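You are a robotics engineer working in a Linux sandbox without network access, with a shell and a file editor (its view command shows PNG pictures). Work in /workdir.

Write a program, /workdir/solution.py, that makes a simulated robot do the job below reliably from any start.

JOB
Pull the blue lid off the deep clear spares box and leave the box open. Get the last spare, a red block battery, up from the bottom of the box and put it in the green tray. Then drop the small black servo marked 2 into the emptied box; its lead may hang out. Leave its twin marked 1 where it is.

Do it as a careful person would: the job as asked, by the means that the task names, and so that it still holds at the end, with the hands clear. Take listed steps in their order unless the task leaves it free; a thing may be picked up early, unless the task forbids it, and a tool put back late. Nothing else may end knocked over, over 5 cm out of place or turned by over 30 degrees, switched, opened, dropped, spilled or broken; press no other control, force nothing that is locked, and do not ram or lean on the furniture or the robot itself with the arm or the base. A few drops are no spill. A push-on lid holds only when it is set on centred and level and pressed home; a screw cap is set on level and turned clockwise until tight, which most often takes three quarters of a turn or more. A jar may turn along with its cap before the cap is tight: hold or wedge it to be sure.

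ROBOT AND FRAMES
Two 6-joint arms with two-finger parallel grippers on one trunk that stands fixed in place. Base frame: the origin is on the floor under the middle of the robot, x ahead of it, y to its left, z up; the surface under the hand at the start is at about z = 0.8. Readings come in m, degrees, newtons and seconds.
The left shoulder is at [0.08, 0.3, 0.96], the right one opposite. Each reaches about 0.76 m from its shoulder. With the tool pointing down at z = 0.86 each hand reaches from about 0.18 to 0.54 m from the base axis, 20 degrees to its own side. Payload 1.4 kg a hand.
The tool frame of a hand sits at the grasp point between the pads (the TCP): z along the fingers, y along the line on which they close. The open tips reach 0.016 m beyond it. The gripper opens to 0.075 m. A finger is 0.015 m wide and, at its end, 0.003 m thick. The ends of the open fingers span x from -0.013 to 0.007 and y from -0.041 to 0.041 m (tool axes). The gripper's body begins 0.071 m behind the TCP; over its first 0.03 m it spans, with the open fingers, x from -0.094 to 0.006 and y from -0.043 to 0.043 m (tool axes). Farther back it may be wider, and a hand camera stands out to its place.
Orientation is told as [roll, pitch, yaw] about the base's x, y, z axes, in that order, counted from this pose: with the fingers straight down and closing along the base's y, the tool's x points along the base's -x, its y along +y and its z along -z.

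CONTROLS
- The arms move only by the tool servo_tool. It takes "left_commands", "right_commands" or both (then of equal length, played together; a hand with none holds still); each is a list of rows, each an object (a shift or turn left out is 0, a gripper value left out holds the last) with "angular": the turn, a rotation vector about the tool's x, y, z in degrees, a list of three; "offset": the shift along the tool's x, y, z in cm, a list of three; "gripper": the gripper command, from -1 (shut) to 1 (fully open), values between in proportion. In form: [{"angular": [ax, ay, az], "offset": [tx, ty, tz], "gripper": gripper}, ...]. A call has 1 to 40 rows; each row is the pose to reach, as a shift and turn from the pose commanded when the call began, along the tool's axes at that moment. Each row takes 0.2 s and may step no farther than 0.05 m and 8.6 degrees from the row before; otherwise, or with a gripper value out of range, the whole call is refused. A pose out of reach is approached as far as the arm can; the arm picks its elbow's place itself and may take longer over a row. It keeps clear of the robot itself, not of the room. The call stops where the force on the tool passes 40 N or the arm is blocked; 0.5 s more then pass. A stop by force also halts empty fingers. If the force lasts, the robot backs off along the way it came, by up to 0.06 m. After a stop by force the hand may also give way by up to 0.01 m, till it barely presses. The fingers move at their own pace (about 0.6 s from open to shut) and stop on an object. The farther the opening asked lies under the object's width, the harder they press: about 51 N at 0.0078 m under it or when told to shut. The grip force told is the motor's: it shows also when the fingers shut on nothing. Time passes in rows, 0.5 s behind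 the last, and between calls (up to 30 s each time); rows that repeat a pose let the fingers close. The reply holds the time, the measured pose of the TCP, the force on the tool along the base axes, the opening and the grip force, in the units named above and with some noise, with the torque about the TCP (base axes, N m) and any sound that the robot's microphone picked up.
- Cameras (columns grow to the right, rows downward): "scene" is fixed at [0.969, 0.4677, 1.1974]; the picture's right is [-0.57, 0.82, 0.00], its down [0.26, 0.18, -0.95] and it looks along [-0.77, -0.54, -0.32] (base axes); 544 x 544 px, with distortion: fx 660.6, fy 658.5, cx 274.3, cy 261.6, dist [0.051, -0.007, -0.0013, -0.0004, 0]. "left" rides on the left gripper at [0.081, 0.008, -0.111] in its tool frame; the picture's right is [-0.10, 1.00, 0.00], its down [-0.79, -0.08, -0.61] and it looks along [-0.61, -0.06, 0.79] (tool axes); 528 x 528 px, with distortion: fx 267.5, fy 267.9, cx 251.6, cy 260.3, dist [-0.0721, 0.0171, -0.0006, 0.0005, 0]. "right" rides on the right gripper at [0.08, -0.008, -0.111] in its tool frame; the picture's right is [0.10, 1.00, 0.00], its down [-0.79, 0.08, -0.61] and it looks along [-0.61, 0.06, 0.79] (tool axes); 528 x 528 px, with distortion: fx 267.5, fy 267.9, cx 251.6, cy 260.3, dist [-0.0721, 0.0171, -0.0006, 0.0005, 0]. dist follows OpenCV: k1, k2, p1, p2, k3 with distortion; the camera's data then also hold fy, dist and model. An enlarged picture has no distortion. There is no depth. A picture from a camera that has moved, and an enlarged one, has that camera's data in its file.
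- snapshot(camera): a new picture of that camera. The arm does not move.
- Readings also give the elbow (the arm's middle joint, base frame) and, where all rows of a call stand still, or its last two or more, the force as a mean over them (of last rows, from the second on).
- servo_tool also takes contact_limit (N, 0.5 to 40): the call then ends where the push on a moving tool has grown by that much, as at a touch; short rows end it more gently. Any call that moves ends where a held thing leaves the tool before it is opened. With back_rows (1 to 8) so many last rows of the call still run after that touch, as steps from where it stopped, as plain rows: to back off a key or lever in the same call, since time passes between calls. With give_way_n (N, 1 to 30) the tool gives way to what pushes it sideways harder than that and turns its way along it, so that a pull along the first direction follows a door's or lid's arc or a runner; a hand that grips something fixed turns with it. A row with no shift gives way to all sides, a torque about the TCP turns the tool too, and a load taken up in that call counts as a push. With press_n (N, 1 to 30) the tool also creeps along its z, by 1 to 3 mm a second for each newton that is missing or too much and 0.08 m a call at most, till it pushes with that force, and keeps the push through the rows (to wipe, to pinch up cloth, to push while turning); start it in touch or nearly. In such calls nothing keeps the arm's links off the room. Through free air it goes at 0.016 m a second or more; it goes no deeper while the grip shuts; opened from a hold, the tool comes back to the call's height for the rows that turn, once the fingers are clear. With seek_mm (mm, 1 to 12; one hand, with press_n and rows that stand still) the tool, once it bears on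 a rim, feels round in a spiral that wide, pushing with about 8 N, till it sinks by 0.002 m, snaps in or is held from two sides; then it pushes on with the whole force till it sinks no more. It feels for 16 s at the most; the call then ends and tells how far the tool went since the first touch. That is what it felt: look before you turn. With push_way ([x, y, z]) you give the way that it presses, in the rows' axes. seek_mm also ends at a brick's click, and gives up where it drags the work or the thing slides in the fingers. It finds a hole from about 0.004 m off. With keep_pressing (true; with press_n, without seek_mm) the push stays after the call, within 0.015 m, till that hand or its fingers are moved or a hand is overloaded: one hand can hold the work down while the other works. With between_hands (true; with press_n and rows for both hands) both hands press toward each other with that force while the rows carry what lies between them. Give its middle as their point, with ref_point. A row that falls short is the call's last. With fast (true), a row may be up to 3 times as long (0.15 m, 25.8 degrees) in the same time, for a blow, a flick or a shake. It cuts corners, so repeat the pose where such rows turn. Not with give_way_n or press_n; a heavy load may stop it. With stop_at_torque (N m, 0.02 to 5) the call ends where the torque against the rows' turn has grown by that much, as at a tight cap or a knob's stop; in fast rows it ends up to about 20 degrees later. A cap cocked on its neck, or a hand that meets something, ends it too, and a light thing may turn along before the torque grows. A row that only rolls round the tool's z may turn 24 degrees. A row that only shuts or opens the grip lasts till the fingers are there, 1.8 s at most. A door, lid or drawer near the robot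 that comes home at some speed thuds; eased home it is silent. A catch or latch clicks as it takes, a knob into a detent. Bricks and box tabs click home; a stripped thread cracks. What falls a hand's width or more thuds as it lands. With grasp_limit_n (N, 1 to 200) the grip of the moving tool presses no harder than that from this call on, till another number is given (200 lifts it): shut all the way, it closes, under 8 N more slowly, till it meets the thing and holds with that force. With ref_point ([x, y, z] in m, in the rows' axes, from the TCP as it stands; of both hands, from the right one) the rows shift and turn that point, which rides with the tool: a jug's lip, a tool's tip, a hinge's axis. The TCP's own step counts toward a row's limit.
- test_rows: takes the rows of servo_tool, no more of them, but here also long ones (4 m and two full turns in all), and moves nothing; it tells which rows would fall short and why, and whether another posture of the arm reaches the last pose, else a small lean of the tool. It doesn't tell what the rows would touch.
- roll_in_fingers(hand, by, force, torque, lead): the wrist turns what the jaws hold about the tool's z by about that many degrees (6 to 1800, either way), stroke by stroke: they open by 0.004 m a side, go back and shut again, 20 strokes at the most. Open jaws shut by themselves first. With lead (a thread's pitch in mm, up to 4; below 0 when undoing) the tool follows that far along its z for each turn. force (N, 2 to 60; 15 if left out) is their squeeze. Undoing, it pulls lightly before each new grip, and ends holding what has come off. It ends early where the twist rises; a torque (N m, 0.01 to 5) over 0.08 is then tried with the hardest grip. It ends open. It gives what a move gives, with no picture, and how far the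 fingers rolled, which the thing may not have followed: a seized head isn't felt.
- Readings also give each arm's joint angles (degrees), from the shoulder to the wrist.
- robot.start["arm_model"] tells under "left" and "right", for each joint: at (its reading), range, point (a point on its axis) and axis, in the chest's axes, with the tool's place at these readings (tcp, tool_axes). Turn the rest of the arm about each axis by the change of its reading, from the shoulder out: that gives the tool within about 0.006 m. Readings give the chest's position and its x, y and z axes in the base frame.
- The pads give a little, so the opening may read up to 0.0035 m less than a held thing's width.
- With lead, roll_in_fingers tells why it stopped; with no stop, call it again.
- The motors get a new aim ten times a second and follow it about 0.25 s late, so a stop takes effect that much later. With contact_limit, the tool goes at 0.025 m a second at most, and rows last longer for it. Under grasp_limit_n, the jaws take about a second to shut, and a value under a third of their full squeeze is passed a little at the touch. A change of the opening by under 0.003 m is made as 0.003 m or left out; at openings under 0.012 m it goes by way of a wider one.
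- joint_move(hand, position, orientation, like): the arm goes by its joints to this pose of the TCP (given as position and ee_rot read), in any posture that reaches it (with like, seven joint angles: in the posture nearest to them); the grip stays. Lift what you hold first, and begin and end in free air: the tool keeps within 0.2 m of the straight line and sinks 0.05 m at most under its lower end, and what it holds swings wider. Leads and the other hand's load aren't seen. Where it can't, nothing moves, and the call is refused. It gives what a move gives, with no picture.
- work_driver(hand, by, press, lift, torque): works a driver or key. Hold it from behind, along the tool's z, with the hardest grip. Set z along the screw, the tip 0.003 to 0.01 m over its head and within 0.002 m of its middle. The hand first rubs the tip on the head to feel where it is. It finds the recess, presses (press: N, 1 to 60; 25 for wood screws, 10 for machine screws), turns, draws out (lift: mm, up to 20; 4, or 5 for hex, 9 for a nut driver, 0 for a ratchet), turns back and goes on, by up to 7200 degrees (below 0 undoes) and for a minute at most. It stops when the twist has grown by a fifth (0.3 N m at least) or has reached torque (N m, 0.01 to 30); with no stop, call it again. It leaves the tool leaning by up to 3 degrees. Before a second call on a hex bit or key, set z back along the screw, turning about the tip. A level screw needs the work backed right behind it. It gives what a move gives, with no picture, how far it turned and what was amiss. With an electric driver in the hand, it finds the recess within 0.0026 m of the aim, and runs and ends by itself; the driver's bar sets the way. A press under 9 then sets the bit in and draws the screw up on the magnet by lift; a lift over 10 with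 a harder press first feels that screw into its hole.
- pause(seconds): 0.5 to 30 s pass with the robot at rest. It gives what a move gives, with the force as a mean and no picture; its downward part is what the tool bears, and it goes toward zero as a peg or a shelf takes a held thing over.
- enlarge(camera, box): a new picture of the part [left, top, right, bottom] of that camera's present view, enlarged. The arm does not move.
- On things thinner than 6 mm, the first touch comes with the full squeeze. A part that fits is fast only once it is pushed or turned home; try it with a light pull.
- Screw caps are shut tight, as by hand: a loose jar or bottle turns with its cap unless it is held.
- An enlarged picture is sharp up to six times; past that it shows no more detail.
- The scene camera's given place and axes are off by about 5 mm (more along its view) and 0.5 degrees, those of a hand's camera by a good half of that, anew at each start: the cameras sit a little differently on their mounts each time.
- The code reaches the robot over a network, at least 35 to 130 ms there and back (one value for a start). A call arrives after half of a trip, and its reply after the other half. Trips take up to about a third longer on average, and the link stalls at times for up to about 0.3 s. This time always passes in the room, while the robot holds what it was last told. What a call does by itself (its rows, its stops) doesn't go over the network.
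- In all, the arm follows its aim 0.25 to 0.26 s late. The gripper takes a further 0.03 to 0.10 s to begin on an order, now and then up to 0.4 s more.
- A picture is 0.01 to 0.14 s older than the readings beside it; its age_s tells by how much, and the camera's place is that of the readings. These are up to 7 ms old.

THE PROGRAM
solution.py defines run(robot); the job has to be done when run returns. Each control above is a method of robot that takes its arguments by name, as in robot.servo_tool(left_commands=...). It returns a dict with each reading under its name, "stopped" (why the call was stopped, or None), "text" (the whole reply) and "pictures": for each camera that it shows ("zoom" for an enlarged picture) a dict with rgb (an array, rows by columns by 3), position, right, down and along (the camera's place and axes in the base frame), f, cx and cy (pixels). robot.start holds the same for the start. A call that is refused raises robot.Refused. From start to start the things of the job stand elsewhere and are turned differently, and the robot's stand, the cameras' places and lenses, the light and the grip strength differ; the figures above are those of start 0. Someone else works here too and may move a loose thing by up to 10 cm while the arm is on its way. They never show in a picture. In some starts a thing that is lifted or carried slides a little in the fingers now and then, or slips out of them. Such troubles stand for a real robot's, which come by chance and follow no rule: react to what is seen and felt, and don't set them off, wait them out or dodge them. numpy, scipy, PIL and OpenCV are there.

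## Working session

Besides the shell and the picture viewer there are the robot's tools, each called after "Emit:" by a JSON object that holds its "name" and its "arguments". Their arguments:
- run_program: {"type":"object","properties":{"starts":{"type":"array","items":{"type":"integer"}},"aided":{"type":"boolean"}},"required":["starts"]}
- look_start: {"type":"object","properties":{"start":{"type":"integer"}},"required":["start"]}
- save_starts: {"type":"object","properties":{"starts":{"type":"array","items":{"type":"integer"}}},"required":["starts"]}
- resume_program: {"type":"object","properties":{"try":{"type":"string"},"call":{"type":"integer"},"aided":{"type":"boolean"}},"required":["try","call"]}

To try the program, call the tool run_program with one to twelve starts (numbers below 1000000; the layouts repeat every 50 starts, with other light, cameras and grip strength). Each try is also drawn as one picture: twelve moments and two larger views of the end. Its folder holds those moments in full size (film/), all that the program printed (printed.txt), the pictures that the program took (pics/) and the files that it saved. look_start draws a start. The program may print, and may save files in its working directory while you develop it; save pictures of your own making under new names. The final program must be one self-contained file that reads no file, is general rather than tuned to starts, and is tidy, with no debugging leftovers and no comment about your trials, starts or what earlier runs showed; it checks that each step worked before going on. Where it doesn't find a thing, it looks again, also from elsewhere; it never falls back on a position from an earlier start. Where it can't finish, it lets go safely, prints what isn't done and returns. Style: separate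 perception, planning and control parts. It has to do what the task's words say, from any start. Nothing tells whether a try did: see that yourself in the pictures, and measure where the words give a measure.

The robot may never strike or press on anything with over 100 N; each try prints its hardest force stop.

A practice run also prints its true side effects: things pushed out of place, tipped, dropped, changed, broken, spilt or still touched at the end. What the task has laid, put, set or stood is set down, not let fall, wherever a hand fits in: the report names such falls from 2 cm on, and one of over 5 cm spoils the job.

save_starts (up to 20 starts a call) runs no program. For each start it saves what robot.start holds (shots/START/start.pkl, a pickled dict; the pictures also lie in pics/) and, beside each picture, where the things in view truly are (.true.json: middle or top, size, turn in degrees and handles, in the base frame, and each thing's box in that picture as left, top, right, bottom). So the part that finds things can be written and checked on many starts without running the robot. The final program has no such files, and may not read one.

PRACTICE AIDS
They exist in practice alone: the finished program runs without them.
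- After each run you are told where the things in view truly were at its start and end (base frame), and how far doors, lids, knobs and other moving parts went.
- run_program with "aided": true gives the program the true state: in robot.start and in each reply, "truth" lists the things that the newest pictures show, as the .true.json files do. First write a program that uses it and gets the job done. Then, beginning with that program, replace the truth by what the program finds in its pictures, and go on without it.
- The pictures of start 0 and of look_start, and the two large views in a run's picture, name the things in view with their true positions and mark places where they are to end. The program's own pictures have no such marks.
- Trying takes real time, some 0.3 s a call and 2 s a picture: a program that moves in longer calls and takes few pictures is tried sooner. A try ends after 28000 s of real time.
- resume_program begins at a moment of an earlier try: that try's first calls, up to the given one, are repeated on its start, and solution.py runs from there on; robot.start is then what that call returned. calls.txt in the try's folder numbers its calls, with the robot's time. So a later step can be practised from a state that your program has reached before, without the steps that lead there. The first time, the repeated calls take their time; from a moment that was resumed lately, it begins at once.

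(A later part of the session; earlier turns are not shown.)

View /workdir/tmp/ends049.png

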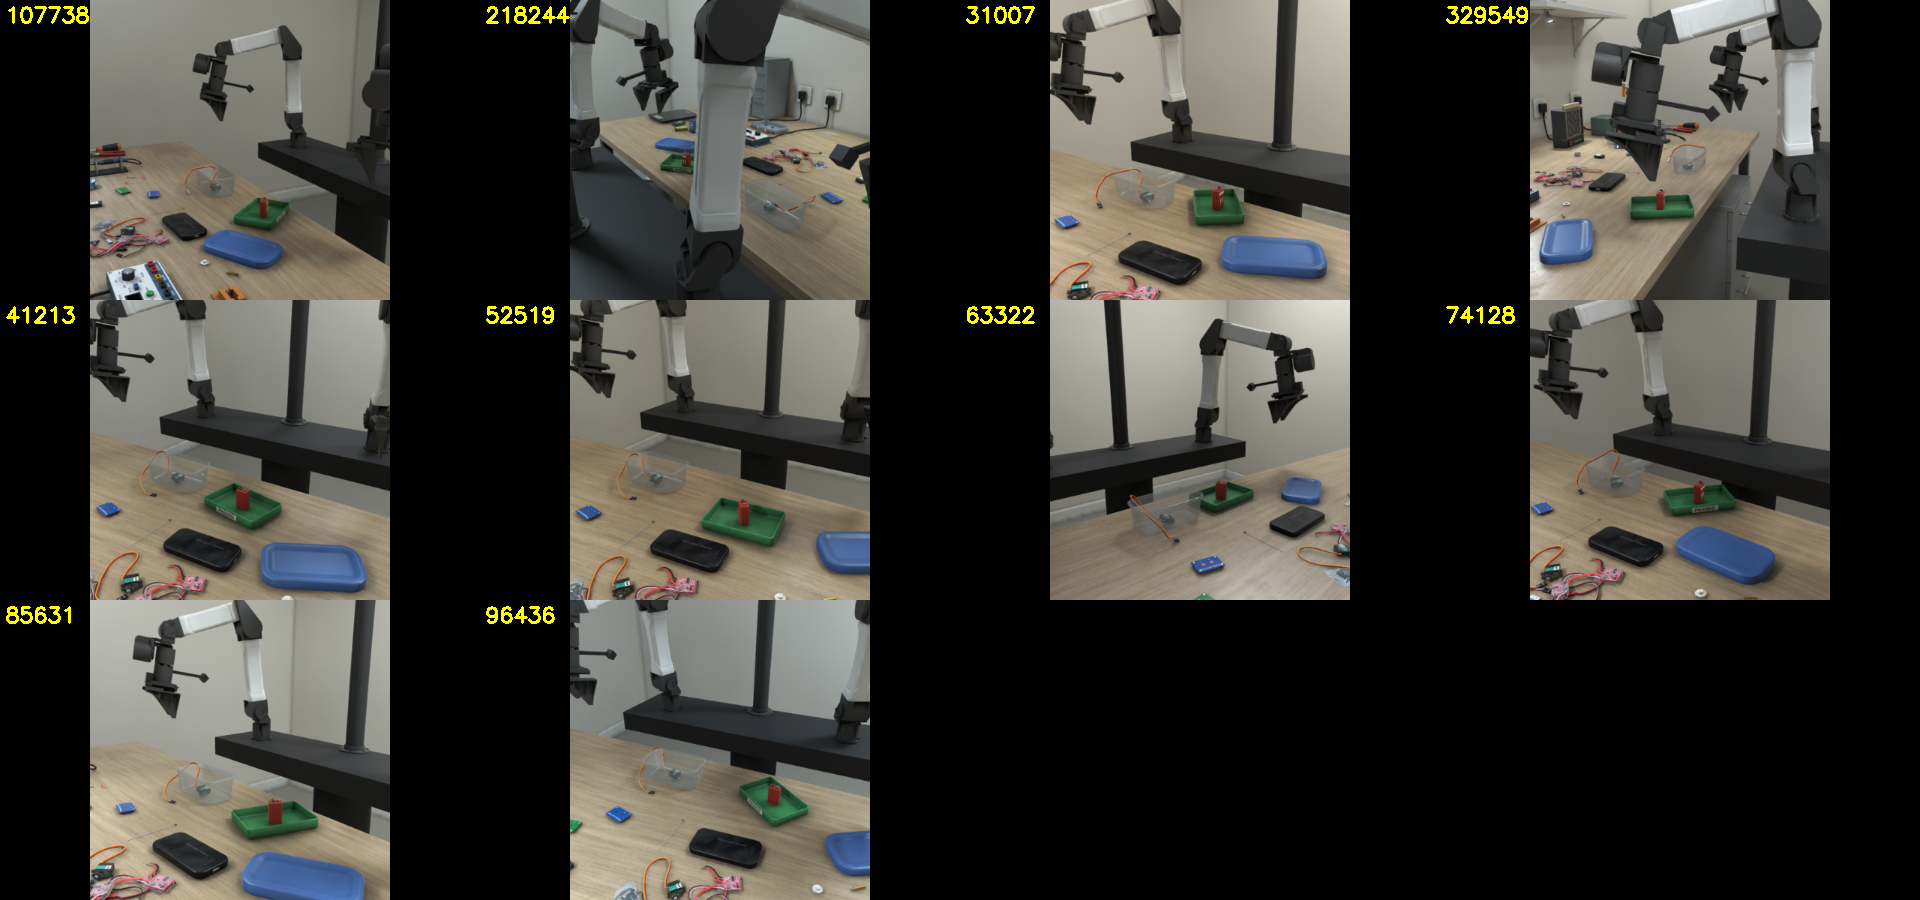

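Emit:
{"name": "run_program", "arguments": {"starts": [400003,411106,422209,433314,444417,455521,466624,477727,488833,522247]}}

```text
start 400003: the program ran to its end; ended at 270 s after 147 calls; force stops 0; side effects: none; picture: runs/050_start400003/film.png
truly, at the start (base frame, m): spares box middle [0.38, -0.15, 0.83], turned -90.0 degrees; block battery middle [0.38, -0.18, 0.828], turned -90.0 degrees; passed parts tray top [0.336, 0.088, 0.803], turned -179.0 degrees; number two micro servo middle [0.635, 0.048, 0.806], turned -39.0 degrees; lid middle [0.38, -0.15, 0.859], turned -90.0 degrees; brass standoff middle [0.547, 0.333, 0.802], turned -50.0 degrees; wire offcut middle [0.55, -0.361, 0.801], turned -80.0 degrees; small nylon gear middle [0.58, 0.27, 0.804], turned -90.0 degrees; wire offcut middle [0.585, -0.381, 0.801], turned -30.0 degrees; splitter board middle [0.565, -0.175, 0.804], turned -102.0 degrees; passed parts tray middle [0.336, 0.088, 0.811], turned -179.0 degrees; splitter board middle [0.64, -0.25, 0.804], turned -82.0 degrees; power bank middle [0.561, 0.087, 0.807], turned -84.0 degrees; big speed controller middle [0.635, 0.129, 0.805], turned -63.0 degrees; soldering iron middle [0.673, -0.48, 0.84], turned -90.0 degrees; battery pack middle [0.585, 0.55, 0.829], turned -80.0 degrees
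truly, at the end (base frame, m): spares box middle [0.379, -0.139, 0.83], turned -90.0 degrees; block battery middle [0.335, 0.087, 0.828], turned -158.0 degrees; passed parts tray top [0.336, 0.088, 0.803], turned -179.0 degrees; number two micro servo middle [0.385, -0.123, 0.812], turned -4.0 degrees; servo lead middle [0.4, -0.192, 0.841]; lid middle [0.466, 0.253, 0.808], turned -59.0 degrees; wire offcut middle [0.585, -0.381, 0.801], turned -30.0 degrees; number two servo plug middle [0.474, -0.195, 0.807], turned -15.0 degrees; soldering iron middle [0.673, -0.48, 0.84], turned -90.0 degrees; number two servo shaft middle [0.392, -0.108, 0.809], turned to 20.0 degrees (shut -90.0, open 90.0); splitter board middle [0.565, -0.175, 0.804], turned -102.0 degrees; splitter board middle [0.64, -0.25, 0.804], turned -82.0 degrees; iron cord middle [0.641, -0.582, 0.808]; iron stand middle [0.68, -0.48, 0.825], turned -90.0 degrees; passed parts tray middle [0.336, 0.088, 0.811], turned -179.0 degrees; power bank middle [0.561, 0.087, 0.807], turned -84.0 degrees
truly, parts that move: sweep button slides from 0 (shut) to 2 (open) mm: -0 at the start, -0 to -0 on the way, -0 at the end; number two servo shaft turns from -90 (shut) to 90 (open) degrees: 20 at the start, 20 to 20 on the way, 20 at the end; centre button slides from 0 (shut) to 2 (open) mm: -0 at the start, -0 to -0 on the way, -0 at the end; number one servo shaft turns from -90 (shut) to 90 (open) degrees: -35 at the start, -35 to -35 on the way, -35 at the end; big controller brake switch slides from 0 (shut) to 2 (open) mm: 0 at the start, 0 to 0 on the way, 0 at the end
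The job is done.

start 411106: the program ran to its end; ended at 268 s after 145 calls; force stops 0; side effects: none; picture: runs/050_start411106/film.png
truly, at the start (base frame, m): spares box middle [0.38, -0.15, 0.83], turned -90.0 degrees; block battery middle [0.38, -0.18, 0.828], turned -90.0 degrees; passed parts tray top [0.293, 0.039, 0.803], turned 82.0 degrees; number two micro servo middle [0.635, 0.048, 0.806], turned -39.0 degrees; lid middle [0.38, -0.15, 0.859], turned -90.0 degrees; brass standoff middle [0.547, 0.333, 0.802], turned -50.0 degrees; wire offcut middle [0.55, -0.361, 0.801], turned -80.0 degrees; small nylon gear middle [0.58, 0.27, 0.804], turned -90.0 degrees; splitter board middle [0.565, -0.175, 0.804], turned -102.0 degrees; servo holder middle [0.585, 0.41, 0.808], turned -90.0 degrees; splitter board middle [0.64, -0.25, 0.804], turned -82.0 degrees; power bank middle [0.561, 0.087, 0.807], turned -84.0 degrees; passed parts tray middle [0.293, 0.039, 0.811], turned 82.0 degrees; big speed controller middle [0.635, 0.129, 0.805], turned -63.0 degrees; motor wire middle [0.621, 0.089, 0.803]; capacitor wire middle [0.636, 0.106, 0.803]
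truly, at the end (base frame, m): spares box middle [0.38, -0.14, 0.83], turned -90.0 degrees; block battery middle [0.294, 0.04, 0.828], turned -169.0 degrees; passed parts tray top [0.293, 0.039, 0.803], turned 82.0 degrees; number two micro servo middle [0.378, -0.138, 0.813], turned -7.0 degrees; servo lead middle [0.392, -0.196, 0.831]; lid middle [0.42, 0.203, 0.808], turned -60.0 degrees; number two servo plug middle [0.458, -0.159, 0.803], turned 4.0 degrees; number two servo shaft middle [0.385, -0.123, 0.808], turned to 20.0 degrees (shut -90.0, open 90.0); soldering iron middle [0.673, -0.48, 0.84], turned -90.0 degrees; splitter board middle [0.565, -0.175, 0.804], turned -102.0 degrees; iron cord middle [0.641, -0.582, 0.808]; splitter board middle [0.64, -0.25, 0.804], turned -82.0 degrees; iron stand middle [0.68, -0.48, 0.825], turned -90.0 degrees; passed parts tray middle [0.293, 0.039, 0.811], turned 82.0 degrees; power bank middle [0.561, 0.087, 0.807], turned -84.0 degrees
truly, parts that move: sweep button slides from 0 (shut) to 2 (open) mm: -0 at the start, -0 to -0 on the way, -0 at the end; number two servo shaft turns from -90 (shut) to 90 (open) degrees: 20 at the start, 20 to 20 on the way, 20 at the end; centre button slides from 0 (shut) to 2 (open) mm: -0 at the start, -0 to -0 on the way, -0 at the end; number one servo shaft turns from -90 (shut) to 90 (open) degrees: -35 at the start, -35 to -35 on the way, -35 at the end; big controller brake switch slides from 0 (shut) to 2 (open) mm: 0 at the start, 0 to 0 on the way, 0 at the end
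The job is done.

start 422209: the program ran to its end; ended at 270 s after 140 calls; force stops 0; side effects: none; picture: runs/050_start422209/film.png
truly, at the start (base frame, m): spares box middle [0.38, -0.15, 0.83], turned -90.0 degrees; block battery middle [0.38, -0.18, 0.828], turned -90.0 degrees; passed parts tray top [0.377, 0.021, 0.803], turned 160.0 degrees; number two micro servo middle [0.635, 0.048, 0.806], turned -39.0 degrees; lid middle [0.38, -0.15, 0.859], turned -90.0 degrees; brass standoff middle [0.547, 0.333, 0.802], turned -50.0 degrees; wire offcut middle [0.55, -0.361, 0.801], turned -80.0 degrees; small nylon gear middle [0.58, 0.27, 0.804], turned -90.0 degrees; splitter board middle [0.565, -0.175, 0.804], turned -102.0 degrees; servo holder middle [0.585, 0.41, 0.808], turned -90.0 degrees; splitter board middle [0.64, -0.25, 0.804], turned -82.0 degrees; power bank middle [0.561, 0.087, 0.807], turned -84.0 degrees; passed parts tray middle [0.377, 0.021, 0.811], turned 160.0 degrees; big speed controller middle [0.635, 0.129, 0.805], turned -63.0 degrees; battery pack middle [0.585, 0.55, 0.829], turned -80.0 degrees; cable tie middle [0.566, -0.035, 0.802], turned 91.0 degrees
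truly, at the end (base frame, m): spares box middle [0.38, -0.139, 0.83], turned -90.0 degrees; block battery middle [0.374, 0.021, 0.828], turned -139.0 degrees; passed parts tray top [0.377, 0.021, 0.803], turned 160.0 degrees; number two micro servo middle [0.383, -0.127, 0.812], turned 5.0 degrees; lid middle [0.401, 0.225, 0.808], turned -60.0 degrees; servo lead middle [0.415, -0.189, 0.842]; wire offcut middle [0.55, -0.361, 0.801], turned -80.0 degrees; brass standoff middle [0.547, 0.333, 0.802], turned -50.0 degrees; servo holder middle [0.585, 0.41, 0.808], turned -90.0 degrees; battery pack middle [0.585, 0.55, 0.829], turned -80.0 degrees; number two servo plug middle [0.484, -0.164, 0.806], turned 5.0 degrees; battery pack middle [0.558, 0.608, 0.807], turned -104.0 degrees; small nylon gear middle [0.58, 0.27, 0.804], turned -90.0 degrees; soldering iron middle [0.673, -0.48, 0.84], turned -90.0 degrees; number two servo shaft middle [0.387, -0.111, 0.808], turned to 20.0 degrees (shut -90.0, open 90.0); splitter board middle [0.565, -0.175, 0.804], turned -102.0 degrees
truly, parts that move: sweep button slides from 0 (shut) to 2 (open) mm: -0 at the start, -0 to -0 on the way, -0 at the end; centre button slides from 0 (shut) to 2 (open) mm: -0 at the start, -0 to -0 on the way, -0 at the end; number two servo shaft turns from -90 (shut) to 90 (open) degrees: 20 at the start, 20 to 20 on the way, 20 at the end; big controller brake switch slides from 0 (shut) to 2 (open) mm: 0 at the start, 0 to 0 on the way, 0 at the end; number one servo shaft turns from -90 (shut) to 90 (open) degrees: -35 at the start, -35 to -35 on the way, -35 at the end
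The job is done.

start 433314: the program ran to its end; ended at 273 s after 152 calls; force stops 0; side effects: none; picture: runs/050_start433314/film.png
truly, at the start (base frame, m): spares box middle [0.43, -0.15, 0.83], turned -90.0 degrees; block battery middle [0.43, -0.18, 0.828], turned -90.0 degrees; passed parts tray top [0.449, 0.2, 0.803], turned 169.0 degrees; number two micro servo middle [0.685, 0.048, 0.806], turned -39.0 degrees; passed parts tray middle [0.449, 0.2, 0.811], turned 169.0 degrees; lid middle [0.43, -0.15, 0.859], turned -90.0 degrees; brass standoff middle [0.597, 0.333, 0.802], turned -50.0 degrees; wire offcut middle [0.6, -0.361, 0.801], turned -80.0 degrees; small nylon gear middle [0.63, 0.27, 0.804], turned -90.0 degrees; splitter board middle [0.615, -0.175, 0.804], turned -102.0 degrees; servo holder middle [0.635, 0.41, 0.808], turned -90.0 degrees; splitter board middle [0.69, -0.25, 0.804], turned -82.0 degrees; power bank middle [0.611, 0.087, 0.807], turned -84.0 degrees; big speed controller middle [0.685, 0.129, 0.805], turned -63.0 degrees; cable tie middle [0.616, -0.035, 0.802], turned 91.0 degrees; battery pack middle [0.635, 0.55, 0.829], turned -80.0 degrees
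truly, at the end (base frame, m): spares box middle [0.427, -0.139, 0.83], turned -90.0 degrees; block battery middle [0.445, 0.197, 0.828], turned -150.0 degrees; passed parts tray top [0.449, 0.2, 0.803], turned 169.0 degrees; number two micro servo middle [0.437, -0.124, 0.81], turned -3.0 degrees; lid middle [0.478, 0.407, 0.808], turned -59.0 degrees; passed parts tray middle [0.449, 0.2, 0.811], turned 169.0 degrees; servo lead middle [0.434, -0.148, 0.817]; wire offcut middle [0.6, -0.361, 0.801], turned -80.0 degrees; brass standoff middle [0.597, 0.333, 0.802], turned -50.0 degrees; number two servo shaft middle [0.443, -0.108, 0.81], turned to 20.0 degrees (shut -90.0, open 90.0); number two servo plug middle [0.436, -0.071, 0.851], turned 64.0 degrees; small nylon gear middle [0.63, 0.27, 0.804], turned -90.0 degrees; soldering iron middle [0.723, -0.48, 0.84], turned -90.0 degrees; splitter board middle [0.615, -0.175, 0.804], turned -102.0 degrees; splitter board middle [0.69, -0.25, 0.804], turned -82.0 degrees; iron cord middle [0.691, -0.582, 0.808]
truly, parts that move: number two servo shaft turns from -90 (shut) to 90 (open) degrees: 20 at the start, 20 to 20 on the way, 20 at the end; big controller brake switch slides from 0 (shut) to 2 (open) mm: 0 at the start, 0 to 0 on the way, 0 at the end; centre button slides from 0 (shut) to 2 (open) mm: -0 at the start, -0 to -0 on the way, -0 at the end; sweep button slides from 0 (shut) to 2 (open) mm: -0 at the start, -0 to -0 on the way, -0 at the end; tester power switch turns from 0 (shut) to 24 (open) degrees: -0 at the start, -0 to -0 on the way, -0 at the end; number one servo shaft turns from -90 (shut) to 90 (open) degrees: -35 at the start, -35 to -35 on the way, -35 at the end
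The job is done.

start 444417: the program ran to its end; ended at 273 s after 151 calls; force stops 0; side effects: none; picture: runs/050_start444417/film.png
truly, at the start (base frame, m): spares box middle [0.43, -0.1, 0.83], turned -90.0 degrees; block battery middle [0.43, -0.13, 0.828], turned -90.0 degrees; passed parts tray top [0.475, 0.268, 0.803], turned 83.0 degrees; number two micro servo middle [0.685, 0.098, 0.806], turned -39.0 degrees; passed parts tray middle [0.475, 0.268, 0.811], turned 83.0 degrees; lid middle [0.43, -0.1, 0.859], turned -90.0 degrees; wire offcut middle [0.6, -0.311, 0.801], turned -80.0 degrees; brass standoff middle [0.597, 0.383, 0.802], turned -50.0 degrees; small nylon gear middle [0.63, 0.32, 0.804], turned -90.0 degrees; power bank middle [0.611, 0.137, 0.807], turned -84.0 degrees; splitter board middle [0.615, -0.125, 0.804], turned -102.0 degrees; servo holder middle [0.635, 0.46, 0.808], turned -90.0 degrees; big speed controller middle [0.685, 0.179, 0.805], turned -63.0 degrees; splitter board middle [0.69, -0.2, 0.804], turned -82.0 degrees; motor wire middle [0.671, 0.139, 0.803]; motor wire middle [0.677, 0.141, 0.804]
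truly, at the end (base frame, m): spares box middle [0.431, -0.091, 0.83], turned -89.0 degrees; block battery middle [0.475, 0.269, 0.828], turned -80.0 degrees; passed parts tray top [0.475, 0.268, 0.803], turned 83.0 degrees; number two micro servo middle [0.424, -0.096, 0.813], turned 6.0 degrees; lid middle [0.501, 0.467, 0.808], turned -30.0 degrees; passed parts tray middle [0.475, 0.268, 0.811], turned 83.0 degrees; brass standoff middle [0.597, 0.383, 0.802], turned -50.0 degrees; servo lead middle [0.45, -0.148, 0.835]; servo holder middle [0.635, 0.46, 0.808], turned -90.0 degrees; small nylon gear middle [0.63, 0.32, 0.804], turned -90.0 degrees; wire offcut middle [0.6, -0.311, 0.801], turned -80.0 degrees; soldering iron middle [0.723, -0.43, 0.84], turned -90.0 degrees; number two servo shaft middle [0.428, -0.08, 0.808], turned to 20.0 degrees (shut -90.0, open 90.0); battery pack middle [0.608, 0.658, 0.807], turned -104.0 degrees; number two servo plug middle [0.507, -0.103, 0.802], turned 15.0 degrees; power bank middle [0.611, 0.137, 0.807], turned -84.0 degrees
truly, parts that move: number two servo shaft turns from -90 (shut) to 90 (open) degrees: 20 at the start, 20 to 20 on the way, 20 at the end; centre button slides from 0 (shut) to 2 (open) mm: -0 at the start, -0 to -0 on the way, -0 at the end; tester power switch turns from 0 (shut) to 24 (open) degrees: -0 at the start, -0 to -0 on the way, -0 at the end; big controller brake switch slides from 0 (shut) to 2 (open) mm: 0 at the start, 0 to 0 on the way, 0 at the end; number one servo shaft turns from -90 (shut) to 90 (open) degrees: -35 at the start, -35 to -35 on the way, -35 at the end
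The job is done.

start 455521: the program ran to its end; ended at 267 s after 149 calls; force stops 0; side effects: none; picture: runs/050_start455521/film.png
truly, at the start (base frame, m): spares box middle [0.43, -0.15, 0.83], turned -90.0 degrees; block battery middle [0.43, -0.18, 0.828], turned -90.0 degrees; passed parts tray top [0.408, 0.158, 0.803], turned 128.0 degrees; number two micro servo middle [0.685, 0.048, 0.806], turned -39.0 degrees; lid middle [0.43, -0.15, 0.859], turned -90.0 degrees; passed parts tray middle [0.408, 0.158, 0.811], turned 128.0 degrees; brass standoff middle [0.597, 0.333, 0.802], turned -50.0 degrees; wire offcut middle [0.6, -0.361, 0.801], turned -80.0 degrees; small nylon gear middle [0.63, 0.27, 0.804], turned -90.0 degrees; splitter board middle [0.615, -0.175, 0.804], turned -102.0 degrees; servo holder middle [0.635, 0.41, 0.808], turned -90.0 degrees; splitter board middle [0.69, -0.25, 0.804], turned -82.0 degrees; power bank middle [0.611, 0.087, 0.807], turned -84.0 degrees; big speed controller middle [0.685, 0.129, 0.805], turned -63.0 degrees; cable tie middle [0.616, -0.035, 0.802], turned 91.0 degrees; battery pack middle [0.635, 0.55, 0.829], turned -80.0 degrees
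truly, at the end (base frame, m): spares box middle [0.429, -0.138, 0.83], turned -90.0 degrees; number two micro servo middle [0.426, -0.13, 0.812], turned 7.0 degrees; lid middle [0.506, 0.329, 0.808], turned -60.0 degrees; servo lead middle [0.458, -0.193, 0.843]; wire offcut middle [0.6, -0.361, 0.801], turned -80.0 degrees; passed parts tray middle [0.408, 0.158, 0.811], turned 128.0 degrees; number two servo plug middle [0.532, -0.175, 0.806], turned -3.0 degrees; number two servo shaft middle [0.43, -0.114, 0.808], turned to 20.0 degrees (shut -90.0, open 90.0); battery pack middle [0.635, 0.55, 0.829], turned -80.0 degrees; battery pack middle [0.608, 0.608, 0.807], turned -104.0 degrees; small nylon gear middle [0.63, 0.27, 0.804], turned -90.0 degrees; soldering iron middle [0.723, -0.48, 0.84], turned -90.0 degrees; splitter board middle [0.615, -0.175, 0.804], turned -102.0 degrees; splitter board middle [0.69, -0.25, 0.804], turned -82.0 degrees; iron cord middle [0.691, -0.582, 0.808]; iron stand middle [0.73, -0.48, 0.825], turned -90.0 degrees
truly, parts that move: number two servo shaft turns from -90 (shut) to 90 (open) degrees: 20 at the start, 20 to 20 on the way, 20 at the end; sweep button slides from 0 (shut) to 2 (open) mm: -0 at the start, -0 to -0 on the way, -0 at the end; centre button slides from 0 (shut) to 2 (open) mm: -0 at the start, -0 to -0 on the way, -0 at the end; pulse knob turns from 0 (shut) to 270 (open) degrees: 67.5 at the start, 67.5 to 67.5 on the way, 67.5 at the end; big controller brake switch slides from 0 (shut) to 2 (open) mm: 0 at the start, 0 to 0 on the way, 0 at the end; number one servo shaft turns from -90 (shut) to 90 (open) degrees: -35 at the start, -35 to -35 on the way, -35 at the end
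The job is done.

start 466624: the program ran to its end; ended at 269 s after 141 calls; force stops 0; side effects: none; picture: runs/050_start466624/film.png
truly, at the start (base frame, m): spares box middle [0.43, -0.05, 0.83], turned -90.0 degrees; block battery middle [0.43, -0.08, 0.828], turned -90.0 degrees; passed parts tray top [0.472, 0.124, 0.803], turned -2.0 degrees; number two micro servo middle [0.685, 0.148, 0.806], turned -39.0 degrees; passed parts tray middle [0.472, 0.124, 0.811], turned -2.0 degrees; wire offcut middle [0.6, -0.261, 0.801], turned -80.0 degrees; brass standoff middle [0.597, 0.433, 0.802], turned -50.0 degrees; power bank middle [0.611, 0.187, 0.807], turned -84.0 degrees; small nylon gear middle [0.63, 0.37, 0.804], turned -90.0 degrees; lid middle [0.43, -0.05, 0.859], turned -90.0 degrees; wire offcut middle [0.635, -0.281, 0.801], turned -30.0 degrees; big speed controller middle [0.685, 0.229, 0.805], turned -63.0 degrees; motor wire middle [0.671, 0.189, 0.803]; motor wire middle [0.677, 0.191, 0.804]; soldering iron middle [0.723, -0.38, 0.84], turned -90.0 degrees; cable tie middle [0.616, 0.065, 0.802], turned 91.0 degrees
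truly, at the end (base frame, m): spares box middle [0.431, -0.04, 0.83], turned -89.0 degrees; block battery middle [0.468, 0.126, 0.828], turned -92.0 degrees; passed parts tray top [0.472, 0.124, 0.803], turned -2.0 degrees; number two micro servo middle [0.422, -0.039, 0.813], turned 3.0 degrees; lid middle [0.439, 0.33, 0.808], turned -60.0 degrees; brass standoff middle [0.597, 0.433, 0.802], turned -50.0 degrees; small nylon gear middle [0.63, 0.37, 0.804], turned -90.0 degrees; passed parts tray middle [0.472, 0.124, 0.811], turned -2.0 degrees; wire offcut middle [0.6, -0.261, 0.801], turned -80.0 degrees; servo lead middle [0.448, -0.096, 0.832]; power bank middle [0.611, 0.187, 0.807], turned -84.0 degrees; wire offcut middle [0.635, -0.281, 0.801], turned -30.0 degrees; soldering iron middle [0.723, -0.38, 0.84], turned -90.0 degrees; iron cord middle [0.691, -0.482, 0.808]; big speed controller middle [0.685, 0.23, 0.805], turned -64.0 degrees; motor wire middle [0.67, 0.189, 0.803]
truly, parts that move: number two servo shaft turns from -90 (shut) to 90 (open) degrees: 20 at the start, 20 to 20 on the way, 20 at the end; number one servo shaft turns from -90 (shut) to 90 (open) degrees: -35 at the start, -35 to -35 on the way, -35 at the end
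The job is done.

start 477727: the program ran to its end; ended at 304 s after 154 calls; force stops 0; side effects: none; picture: runs/050_start477727/film.png
truly, at the start (base frame, m): spares box middle [0.43, -0.15, 0.83], turned -90.0 degrees; block battery middle [0.43, -0.18, 0.828], turned -90.0 degrees; passed parts tray top [0.381, 0.145, 0.803], turned -79.0 degrees; number two micro servo middle [0.685, 0.048, 0.806], turned -39.0 degrees; lid middle [0.43, -0.15, 0.859], turned -90.0 degrees; passed parts tray middle [0.381, 0.145, 0.811], turned -79.0 degrees; brass standoff middle [0.597, 0.333, 0.802], turned -50.0 degrees; wire offcut middle [0.6, -0.361, 0.801], turned -80.0 degrees; small nylon gear middle [0.63, 0.27, 0.804], turned -90.0 degrees; splitter board middle [0.615, -0.175, 0.804], turned -102.0 degrees; servo holder middle [0.635, 0.41, 0.808], turned -90.0 degrees; splitter board middle [0.69, -0.25, 0.804], turned -82.0 degrees; power bank middle [0.611, 0.087, 0.807], turned -84.0 degrees; big speed controller middle [0.685, 0.129, 0.805], turned -63.0 degrees; cable tie middle [0.616, -0.035, 0.802], turned 91.0 degrees; battery pack middle [0.635, 0.55, 0.829], turned -80.0 degrees
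truly, at the end (base frame, m): spares box middle [0.433, -0.138, 0.83], turned -86.0 degrees; block battery middle [0.38, 0.142, 0.828], turned -138.0 degrees; passed parts tray top [0.381, 0.145, 0.803], turned -79.0 degrees; number two micro servo middle [0.424, -0.123, 0.815], turned -2.0 degrees; servo lead middle [0.434, -0.199, 0.834]; lid middle [0.515, 0.291, 0.808], turned -60.0 degrees; number two servo plug middle [0.515, -0.213, 0.802], turned -35.0 degrees; passed parts tray middle [0.381, 0.145, 0.811], turned -79.0 degrees; number two servo shaft middle [0.429, -0.108, 0.809], turned to 20.0 degrees (shut -90.0, open 90.0); servo holder middle [0.635, 0.41, 0.808], turned -90.0 degrees; battery pack middle [0.635, 0.55, 0.829], turned -80.0 degrees; soldering iron middle [0.723, -0.48, 0.84], turned -90.0 degrees; battery pack middle [0.608, 0.608, 0.807], turned -104.0 degrees; splitter board middle [0.615, -0.175, 0.804], turned -102.0 degrees; splitter board middle [0.69, -0.25, 0.804], turned -82.0 degrees; iron cord middle [0.691, -0.582, 0.808]
truly, parts that move: sweep button slides from 0 (shut) to 2 (open) mm: -0 at the start, -0 to -0 on the way, -0 at the end; number two servo shaft turns from -90 (shut) to 90 (open) degrees: 20 at the start, 20 to 20 on the way, 20 at the end; pulse knob turns from 0 (shut) to 270 (open) degrees: 67.5 at the start, 67.5 to 67.5 on the way, 67.5 at the end; big controller brake switch slides from 0 (shut) to 2 (open) mm: 0 at the start, 0 to 0 on the way, 0 at the end; number one servo shaft turns from -90 (shut) to 90 (open) degrees: -35 at the start, -35 to -35 on the way, -35 at the end
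Setback: the lid is no longer where it was.
The job is done.

start 488833: the program ran to its end; ended at 280 s after 148 calls; force stops 0; side effects: none; picture: runs/050_start488833/film.png
truly, at the start (base frame, m): spares box middle [0.38, -0.2, 0.83], turned -90.0 degrees; block battery middle [0.38, -0.23, 0.828], turned -90.0 degrees; passed parts tray top [0.319, 0.111, 0.803], turned 105.0 degrees; number two micro servo middle [0.635, -0.002, 0.806], turned -39.0 degrees; lid middle [0.38, -0.2, 0.859], turned -90.0 degrees; brass standoff middle [0.547, 0.283, 0.802], turned -50.0 degrees; splitter board middle [0.565, -0.225, 0.804], turned -102.0 degrees; servo holder middle [0.585, 0.36, 0.808], turned -90.0 degrees; small nylon gear middle [0.58, 0.22, 0.804], turned -90.0 degrees; passed parts tray middle [0.319, 0.111, 0.811], turned 105.0 degrees; splitter board middle [0.64, -0.3, 0.804], turned -82.0 degrees; cable tie middle [0.566, -0.085, 0.802], turned 91.0 degrees; battery pack middle [0.585, 0.5, 0.829], turned -80.0 degrees; power bank middle [0.561, 0.037, 0.807], turned -84.0 degrees; battery pack middle [0.558, 0.558, 0.807], turned -104.0 degrees; big speed controller middle [0.635, 0.079, 0.805], turned -63.0 degrees
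truly, at the end (base frame, m): spares box middle [0.378, -0.19, 0.83], turned -90.0 degrees; block battery middle [0.319, 0.11, 0.828], turned -129.0 degrees; passed parts tray top [0.319, 0.111, 0.803], turned 105.0 degrees; number two micro servo middle [0.391, -0.173, 0.813], turned -26.0 degrees; servo lead middle [0.374, -0.225, 0.837]; wire offcut middle [0.55, -0.411, 0.801], turned -80.0 degrees; number two servo plug middle [0.407, -0.196, 0.81], turned 31.0 degrees; number two servo shaft middle [0.403, -0.162, 0.808], turned to 20.0 degrees (shut -90.0, open 90.0); lid middle [0.483, 0.206, 0.808], turned -60.0 degrees; brass standoff middle [0.547, 0.283, 0.802], turned -50.0 degrees; splitter board middle [0.565, -0.225, 0.804], turned -102.0 degrees; passed parts tray middle [0.319, 0.111, 0.811], turned 105.0 degrees; soldering iron middle [0.673, -0.53, 0.84], turned -90.0 degrees; small nylon gear middle [0.58, 0.22, 0.804], turned -90.0 degrees; splitter board middle [0.64, -0.3, 0.804], turned -82.0 degrees; iron stand middle [0.68, -0.53, 0.825], turned -90.0 degrees
truly, parts that move: sweep button slides from 0 (shut) to 2 (open) mm: -0 at the start, -0 to -0 on the way, -0 at the end; centre button slides from 0 (shut) to 2 (open) mm: -0 at the start, -0 to -0 on the way, -0 at the end; number two servo shaft turns from -90 (shut) to 90 (open) degrees: 20 at the start, 20 to 20 on the way, 20 at the end; big controller brake switch slides from 0 (shut) to 2 (open) mm: 0 at the start, 0 to 0 on the way, 0 at the end; number one servo shaft turns from -90 (shut) to 90 (open) degrees: -35 at the start, -35 to -35 on the way, -35 at the end
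The job is done.

start 522247: the program ran to its end; ended at 270 s after 143 calls; force stops 0; side effects: none; picture: runs/050_start522247/film.png
truly, at the start (base frame, m): spares box middle [0.48, -0.1, 0.83], turned -90.0 degrees; block battery middle [0.48, -0.13, 0.828], turned -90.0 degrees; passed parts tray top [0.434, 0.257, 0.803], turned -89.0 degrees; number two micro servo middle [0.735, 0.098, 0.806], turned -39.0 degrees; passed parts tray middle [0.434, 0.257, 0.811], turned -89.0 degrees; lid middle [0.48, -0.1, 0.859], turned -90.0 degrees; power bank middle [0.661, 0.137, 0.807], turned -84.0 degrees; splitter board middle [0.665, -0.125, 0.804], turned -102.0 degrees; big speed controller middle [0.735, 0.179, 0.805], turned -63.0 degrees; splitter board middle [0.74, -0.2, 0.804], turned -82.0 degrees; motor wire middle [0.721, 0.139, 0.803]; motor wire middle [0.727, 0.141, 0.804]; capacitor wire middle [0.736, 0.156, 0.803]; cable tie middle [0.666, 0.015, 0.802], turned 91.0 degrees; battery lead middle [0.774, 0.177, 0.802]; number two servo shaft middle [0.75, 0.107, 0.806], turned to 20.0 degrees (shut -90.0, open 90.0)
truly, at the end (base frame, m): spares box middle [0.481, -0.09, 0.83], turned -90.0 degrees; block battery middle [0.429, 0.256, 0.828], turned -149.0 degrees; passed parts tray top [0.434, 0.257, 0.803], turned -89.0 degrees; number two micro servo middle [0.482, -0.081, 0.813], turned 8.0 degrees; passed parts tray middle [0.434, 0.257, 0.811], turned -89.0 degrees; lid middle [0.546, 0.449, 0.808], turned -60.0 degrees; servo lead middle [0.515, -0.143, 0.842]; wire offcut middle [0.65, -0.311, 0.801], turned -80.0 degrees; number two servo shaft middle [0.485, -0.065, 0.808], turned to 20.0 degrees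 (shut -90.0, open 90.0); soldering iron middle [0.773, -0.43, 0.84], turned -90.0 degrees; number two servo plug middle [0.58, -0.112, 0.806], turned 9.0 degrees; power bank middle [0.661, 0.137, 0.807], turned -84.0 degrees
truly, parts that move: number two servo shaft turns from -90 (shut) to 90 (open) degrees: 20 at the start, 20 to 20 on the way, 20 at the end; centre button slides from 0 (shut) to 2 (open) mm: -0 at the start, -0 to -0 on the way, -0 at the end; sweep button slides from 0 (shut) to 2 (open) mm: -0 at the start, -0 to -0 on the way, -0 at the end; tester power switch turns from 0 (shut) to 24 (open) degrees: -0 at the start, -0 to -0 on the way, -0 at the end; big controller brake switch slides from 0 (shut) to 2 (open) mm: 0 at the start, 0 to 0 on the way, 0 at the end; number one servo shaft turns from -90 (shut) to 90 (open) degrees: -35 at the start, -35 to -35 on the way, -35 at the end
The job is done.
```

```bash
cd /workdir && ls runs/050_start455521/pics/*.png | tail -16 | xargs -n1 basename | tr '\n' ' '; echo; ls runs/050_start455521/film; ls runs/050_start477727/pics/*.png | head -32 | xargs -n1 basename | tr '\n' ' '; echo; sed -n 28,72p runs/050_start477727/calls.txt | cut -c1-90
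python3 - <<'EOF'
import cv2,glob,numpy as np
ims=[]
for d in sorted(glob.glob('runs/050_*')):
    f=sorted(glob.glob(d+'/film/*.png'))
    im=cv2.imread(f[-1]); h,w=im.shape[:2]; im=cv2.resize(im[:,(w-h)//2:(w+h)//2],(380,380))
    cv2.putText(im,d.split('start')[1],(5,22),0,0.7,(0,255,255),2); ims.append(im)
cv2.imwrite('tmp/ends050.png',np.vstack([np.hstack(ims[i:i+5]) for i in range(0,len(ims),5)]))
EOF
```

```text
123_zoom.png 126_right.png 127_zoom.png 135_right.png 143_right.png 144_zoom.png 147_right.png 148_zoom.png 150_right.png 154_left.png 156_left.png 157_zoom.png 159_left.png 160_zoom.png 170_left.png 179_right.png 
00_0s.png
01_22s.png
02_38s.png
03_57s.png
04_77s.png
05_94s.png
06_114s.png
07_138s.png
08_166s.png
09_197s.png
10_238s.png
11_267s.png
000_left.png 000_right.png 000_scene.png 006_left.png 009_left.png 012_left.png 015_left.png 016_zoom.png 017_zoom.png 019_left.png 020_zoom.png 023_left.png 025_left.png 028_left.png 033_right.png 037_right.png 041_right.png 045_right.png 050_right.png 053_right.png 060_right.png 063_right.png 067_left.png 113_left.png 117_right.png 119_right.png 120_zoom.png 123_right.png 124_zoom.png 126_right.png 127_zoom.png 130_right.png 
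28 53.2 s servo_tool
29 53.4 s snapshot
30 57.9 s servo_tool
31 60.3 s servo_tool
32 60.4 s snapshot
33 64.6 s servo_tool
34 66.8 s servo_tool
35 66.9 s snapshot
36 69.0 s servo_tool
37 70.1 s servo_tool
38 71.1 s servo_tool
39 71.3 s snapshot
40 73.6 s servo_tool
41 75.0 s servo_tool
42 75.1 s snapshot
43 76.6 s servo_tool
44 77.9 s servo_tool
45 79.2 s servo_tool
46 80.4 s servo_tool
47 80.5 s snapshot
48 82.6 s servo_tool
49 83.7 s servo_tool
50 83.8 s snapshot
51 88.1 s servo_tool
52 90.0 s servo_tool
53 90.1 s snapshot
54 91.5 s servo_tool
55 92.5 s servo_tool
56 93.5 s servo_tool
57 95.8 s servo_tool
58 97.8 s servo_tool
59 99.1 s servo_tool
60 100.1 s servo_tool
61 101.2 s servo_tool
62 102.2 s servo_tool
63 103.2 s servo_tool
64 104.3 s servo_tool
65 105.3 s servo_tool
66 106.4 s servo_tool
67 107.4 s servo_tool
68 108.5 s servo_tool
69 109.5 s servo_tool
70 110.6 s servo_tool
71 111.7 s servo_tool
72 112.7 s servo_tool
```

View /workdir/tmp/ends050.png

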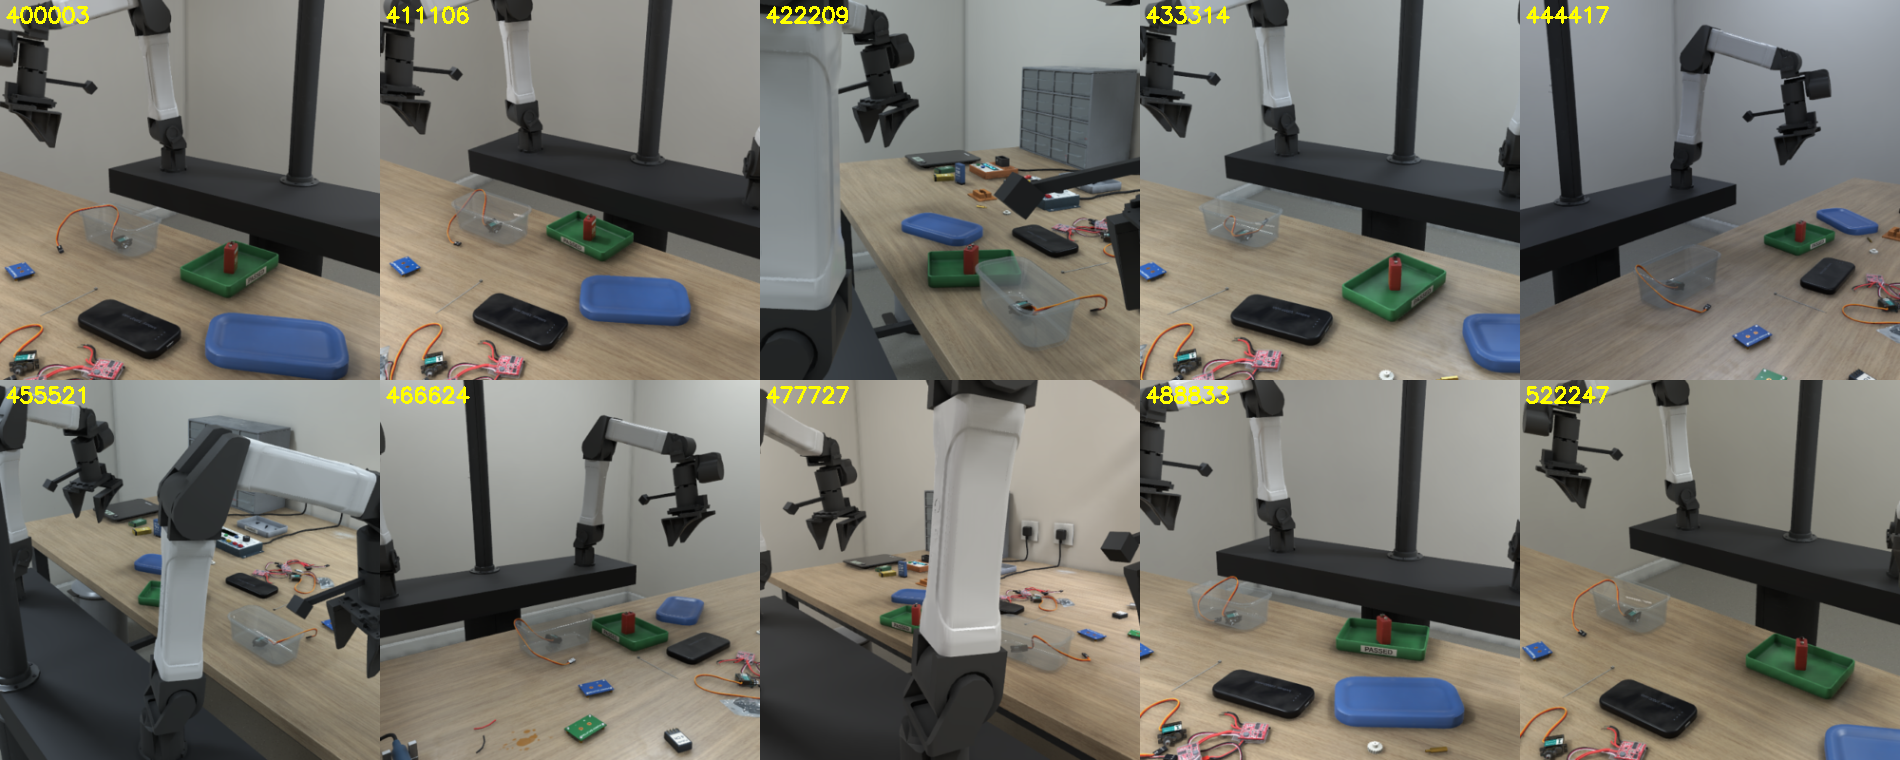

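```bash
cd /workdir && python3 - <<'EOF'
import cv2,numpy as np
fs=['455521/pics/150_right','455521/pics/170_left','455521/pics/179_right','455521/film/10_238s','477727/pics/033_right','477727/pics/037_right','477727/pics/041_right','477727/pics/045_right']
ims=[]
for f in fs:
    im=cv2.imread(f'runs/050_start{f}.png'); h,w=im.shape[:2]; im=cv2.resize(im[:,(w-h)//2:(w+h)//2],(440,440))
    cv2.putText(im,f,(5,22),0,0.6,(0,255,255),2); ims.append(im)
cv2.imwrite('tmp/chk050.png',np.vstack([np.hstack(ims[i:i+4]) for i in (0,4)]))
EOF
sed -n 18,36p runs/050_start477727/calls.txt | tr '\n' ';'; md5sum solution.py
```

```text
18 31.0 s snapshot;19 33.7 s servo_tool;20 33.8 s snapshot;21 36.3 s servo_tool;22 36.5 s snapshot;23 41.0 s servo_tool;24 42.5 s servo_tool;25 46.6 s servo_tool;26 46.7 s snapshot;27 51.0 s servo_tool;28 53.2 s servo_tool;29 53.4 s snapshot;30 57.9 s servo_tool;31 60.3 s servo_tool;32 60.4 s snapshot;33 64.6 s servo_tool;34 66.8 s servo_tool;35 66.9 s snapshot;36 69.0 s servo_tool;dad5462804eb63400e443379b9f2effe  solution.py
```

View /workdir/tmp/chk050.png

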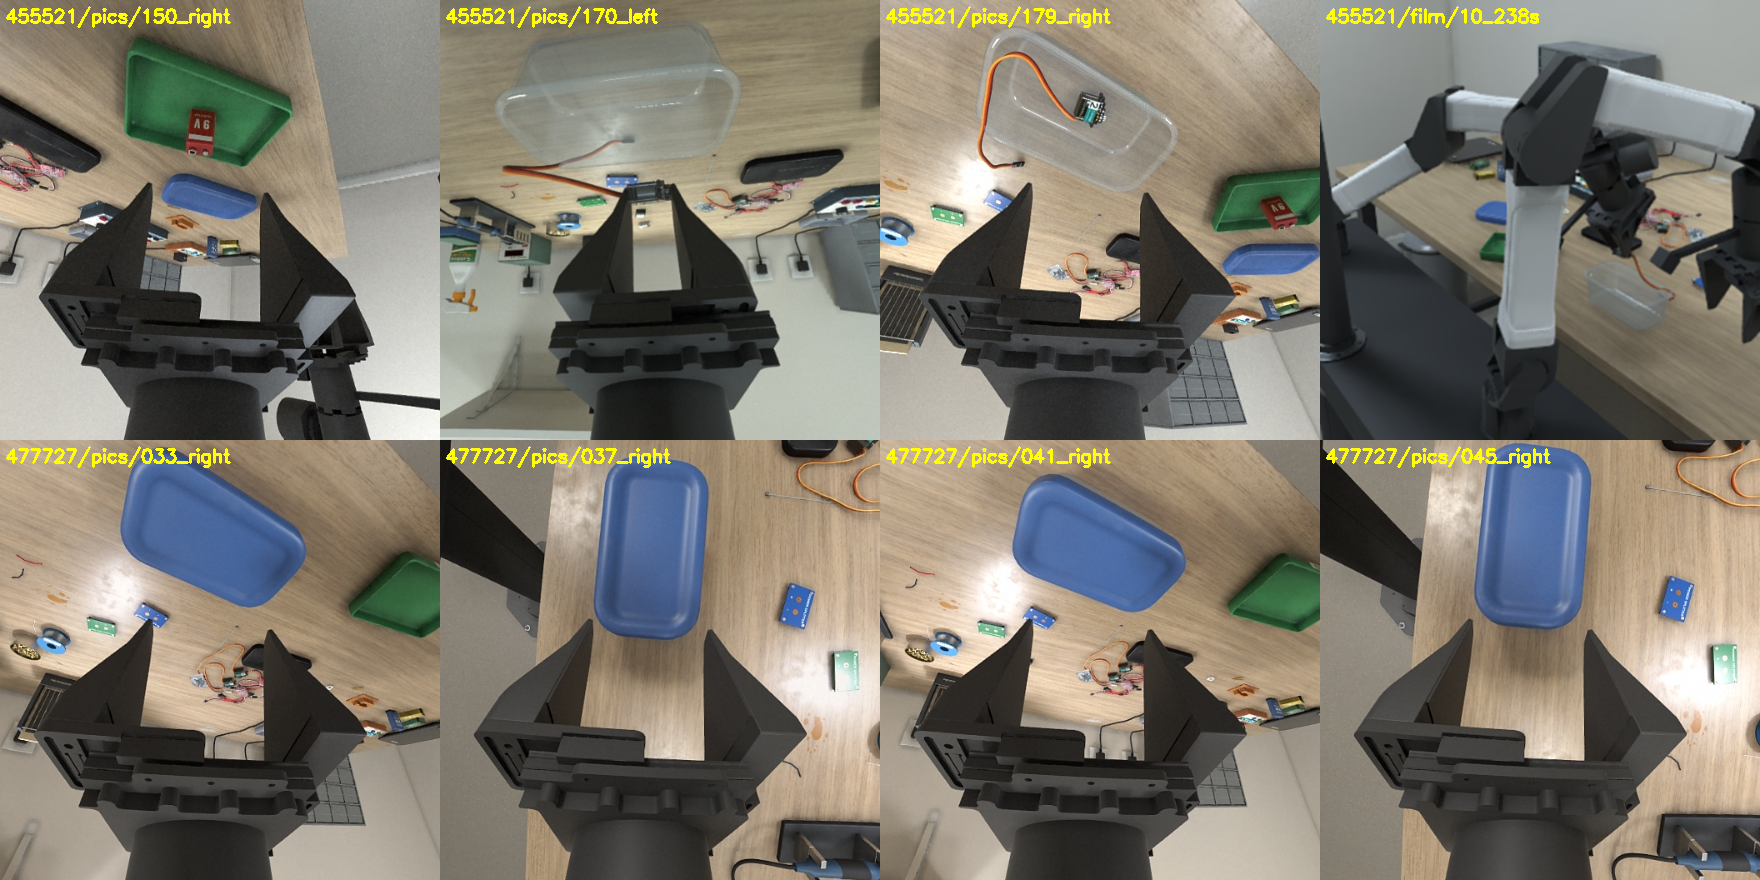

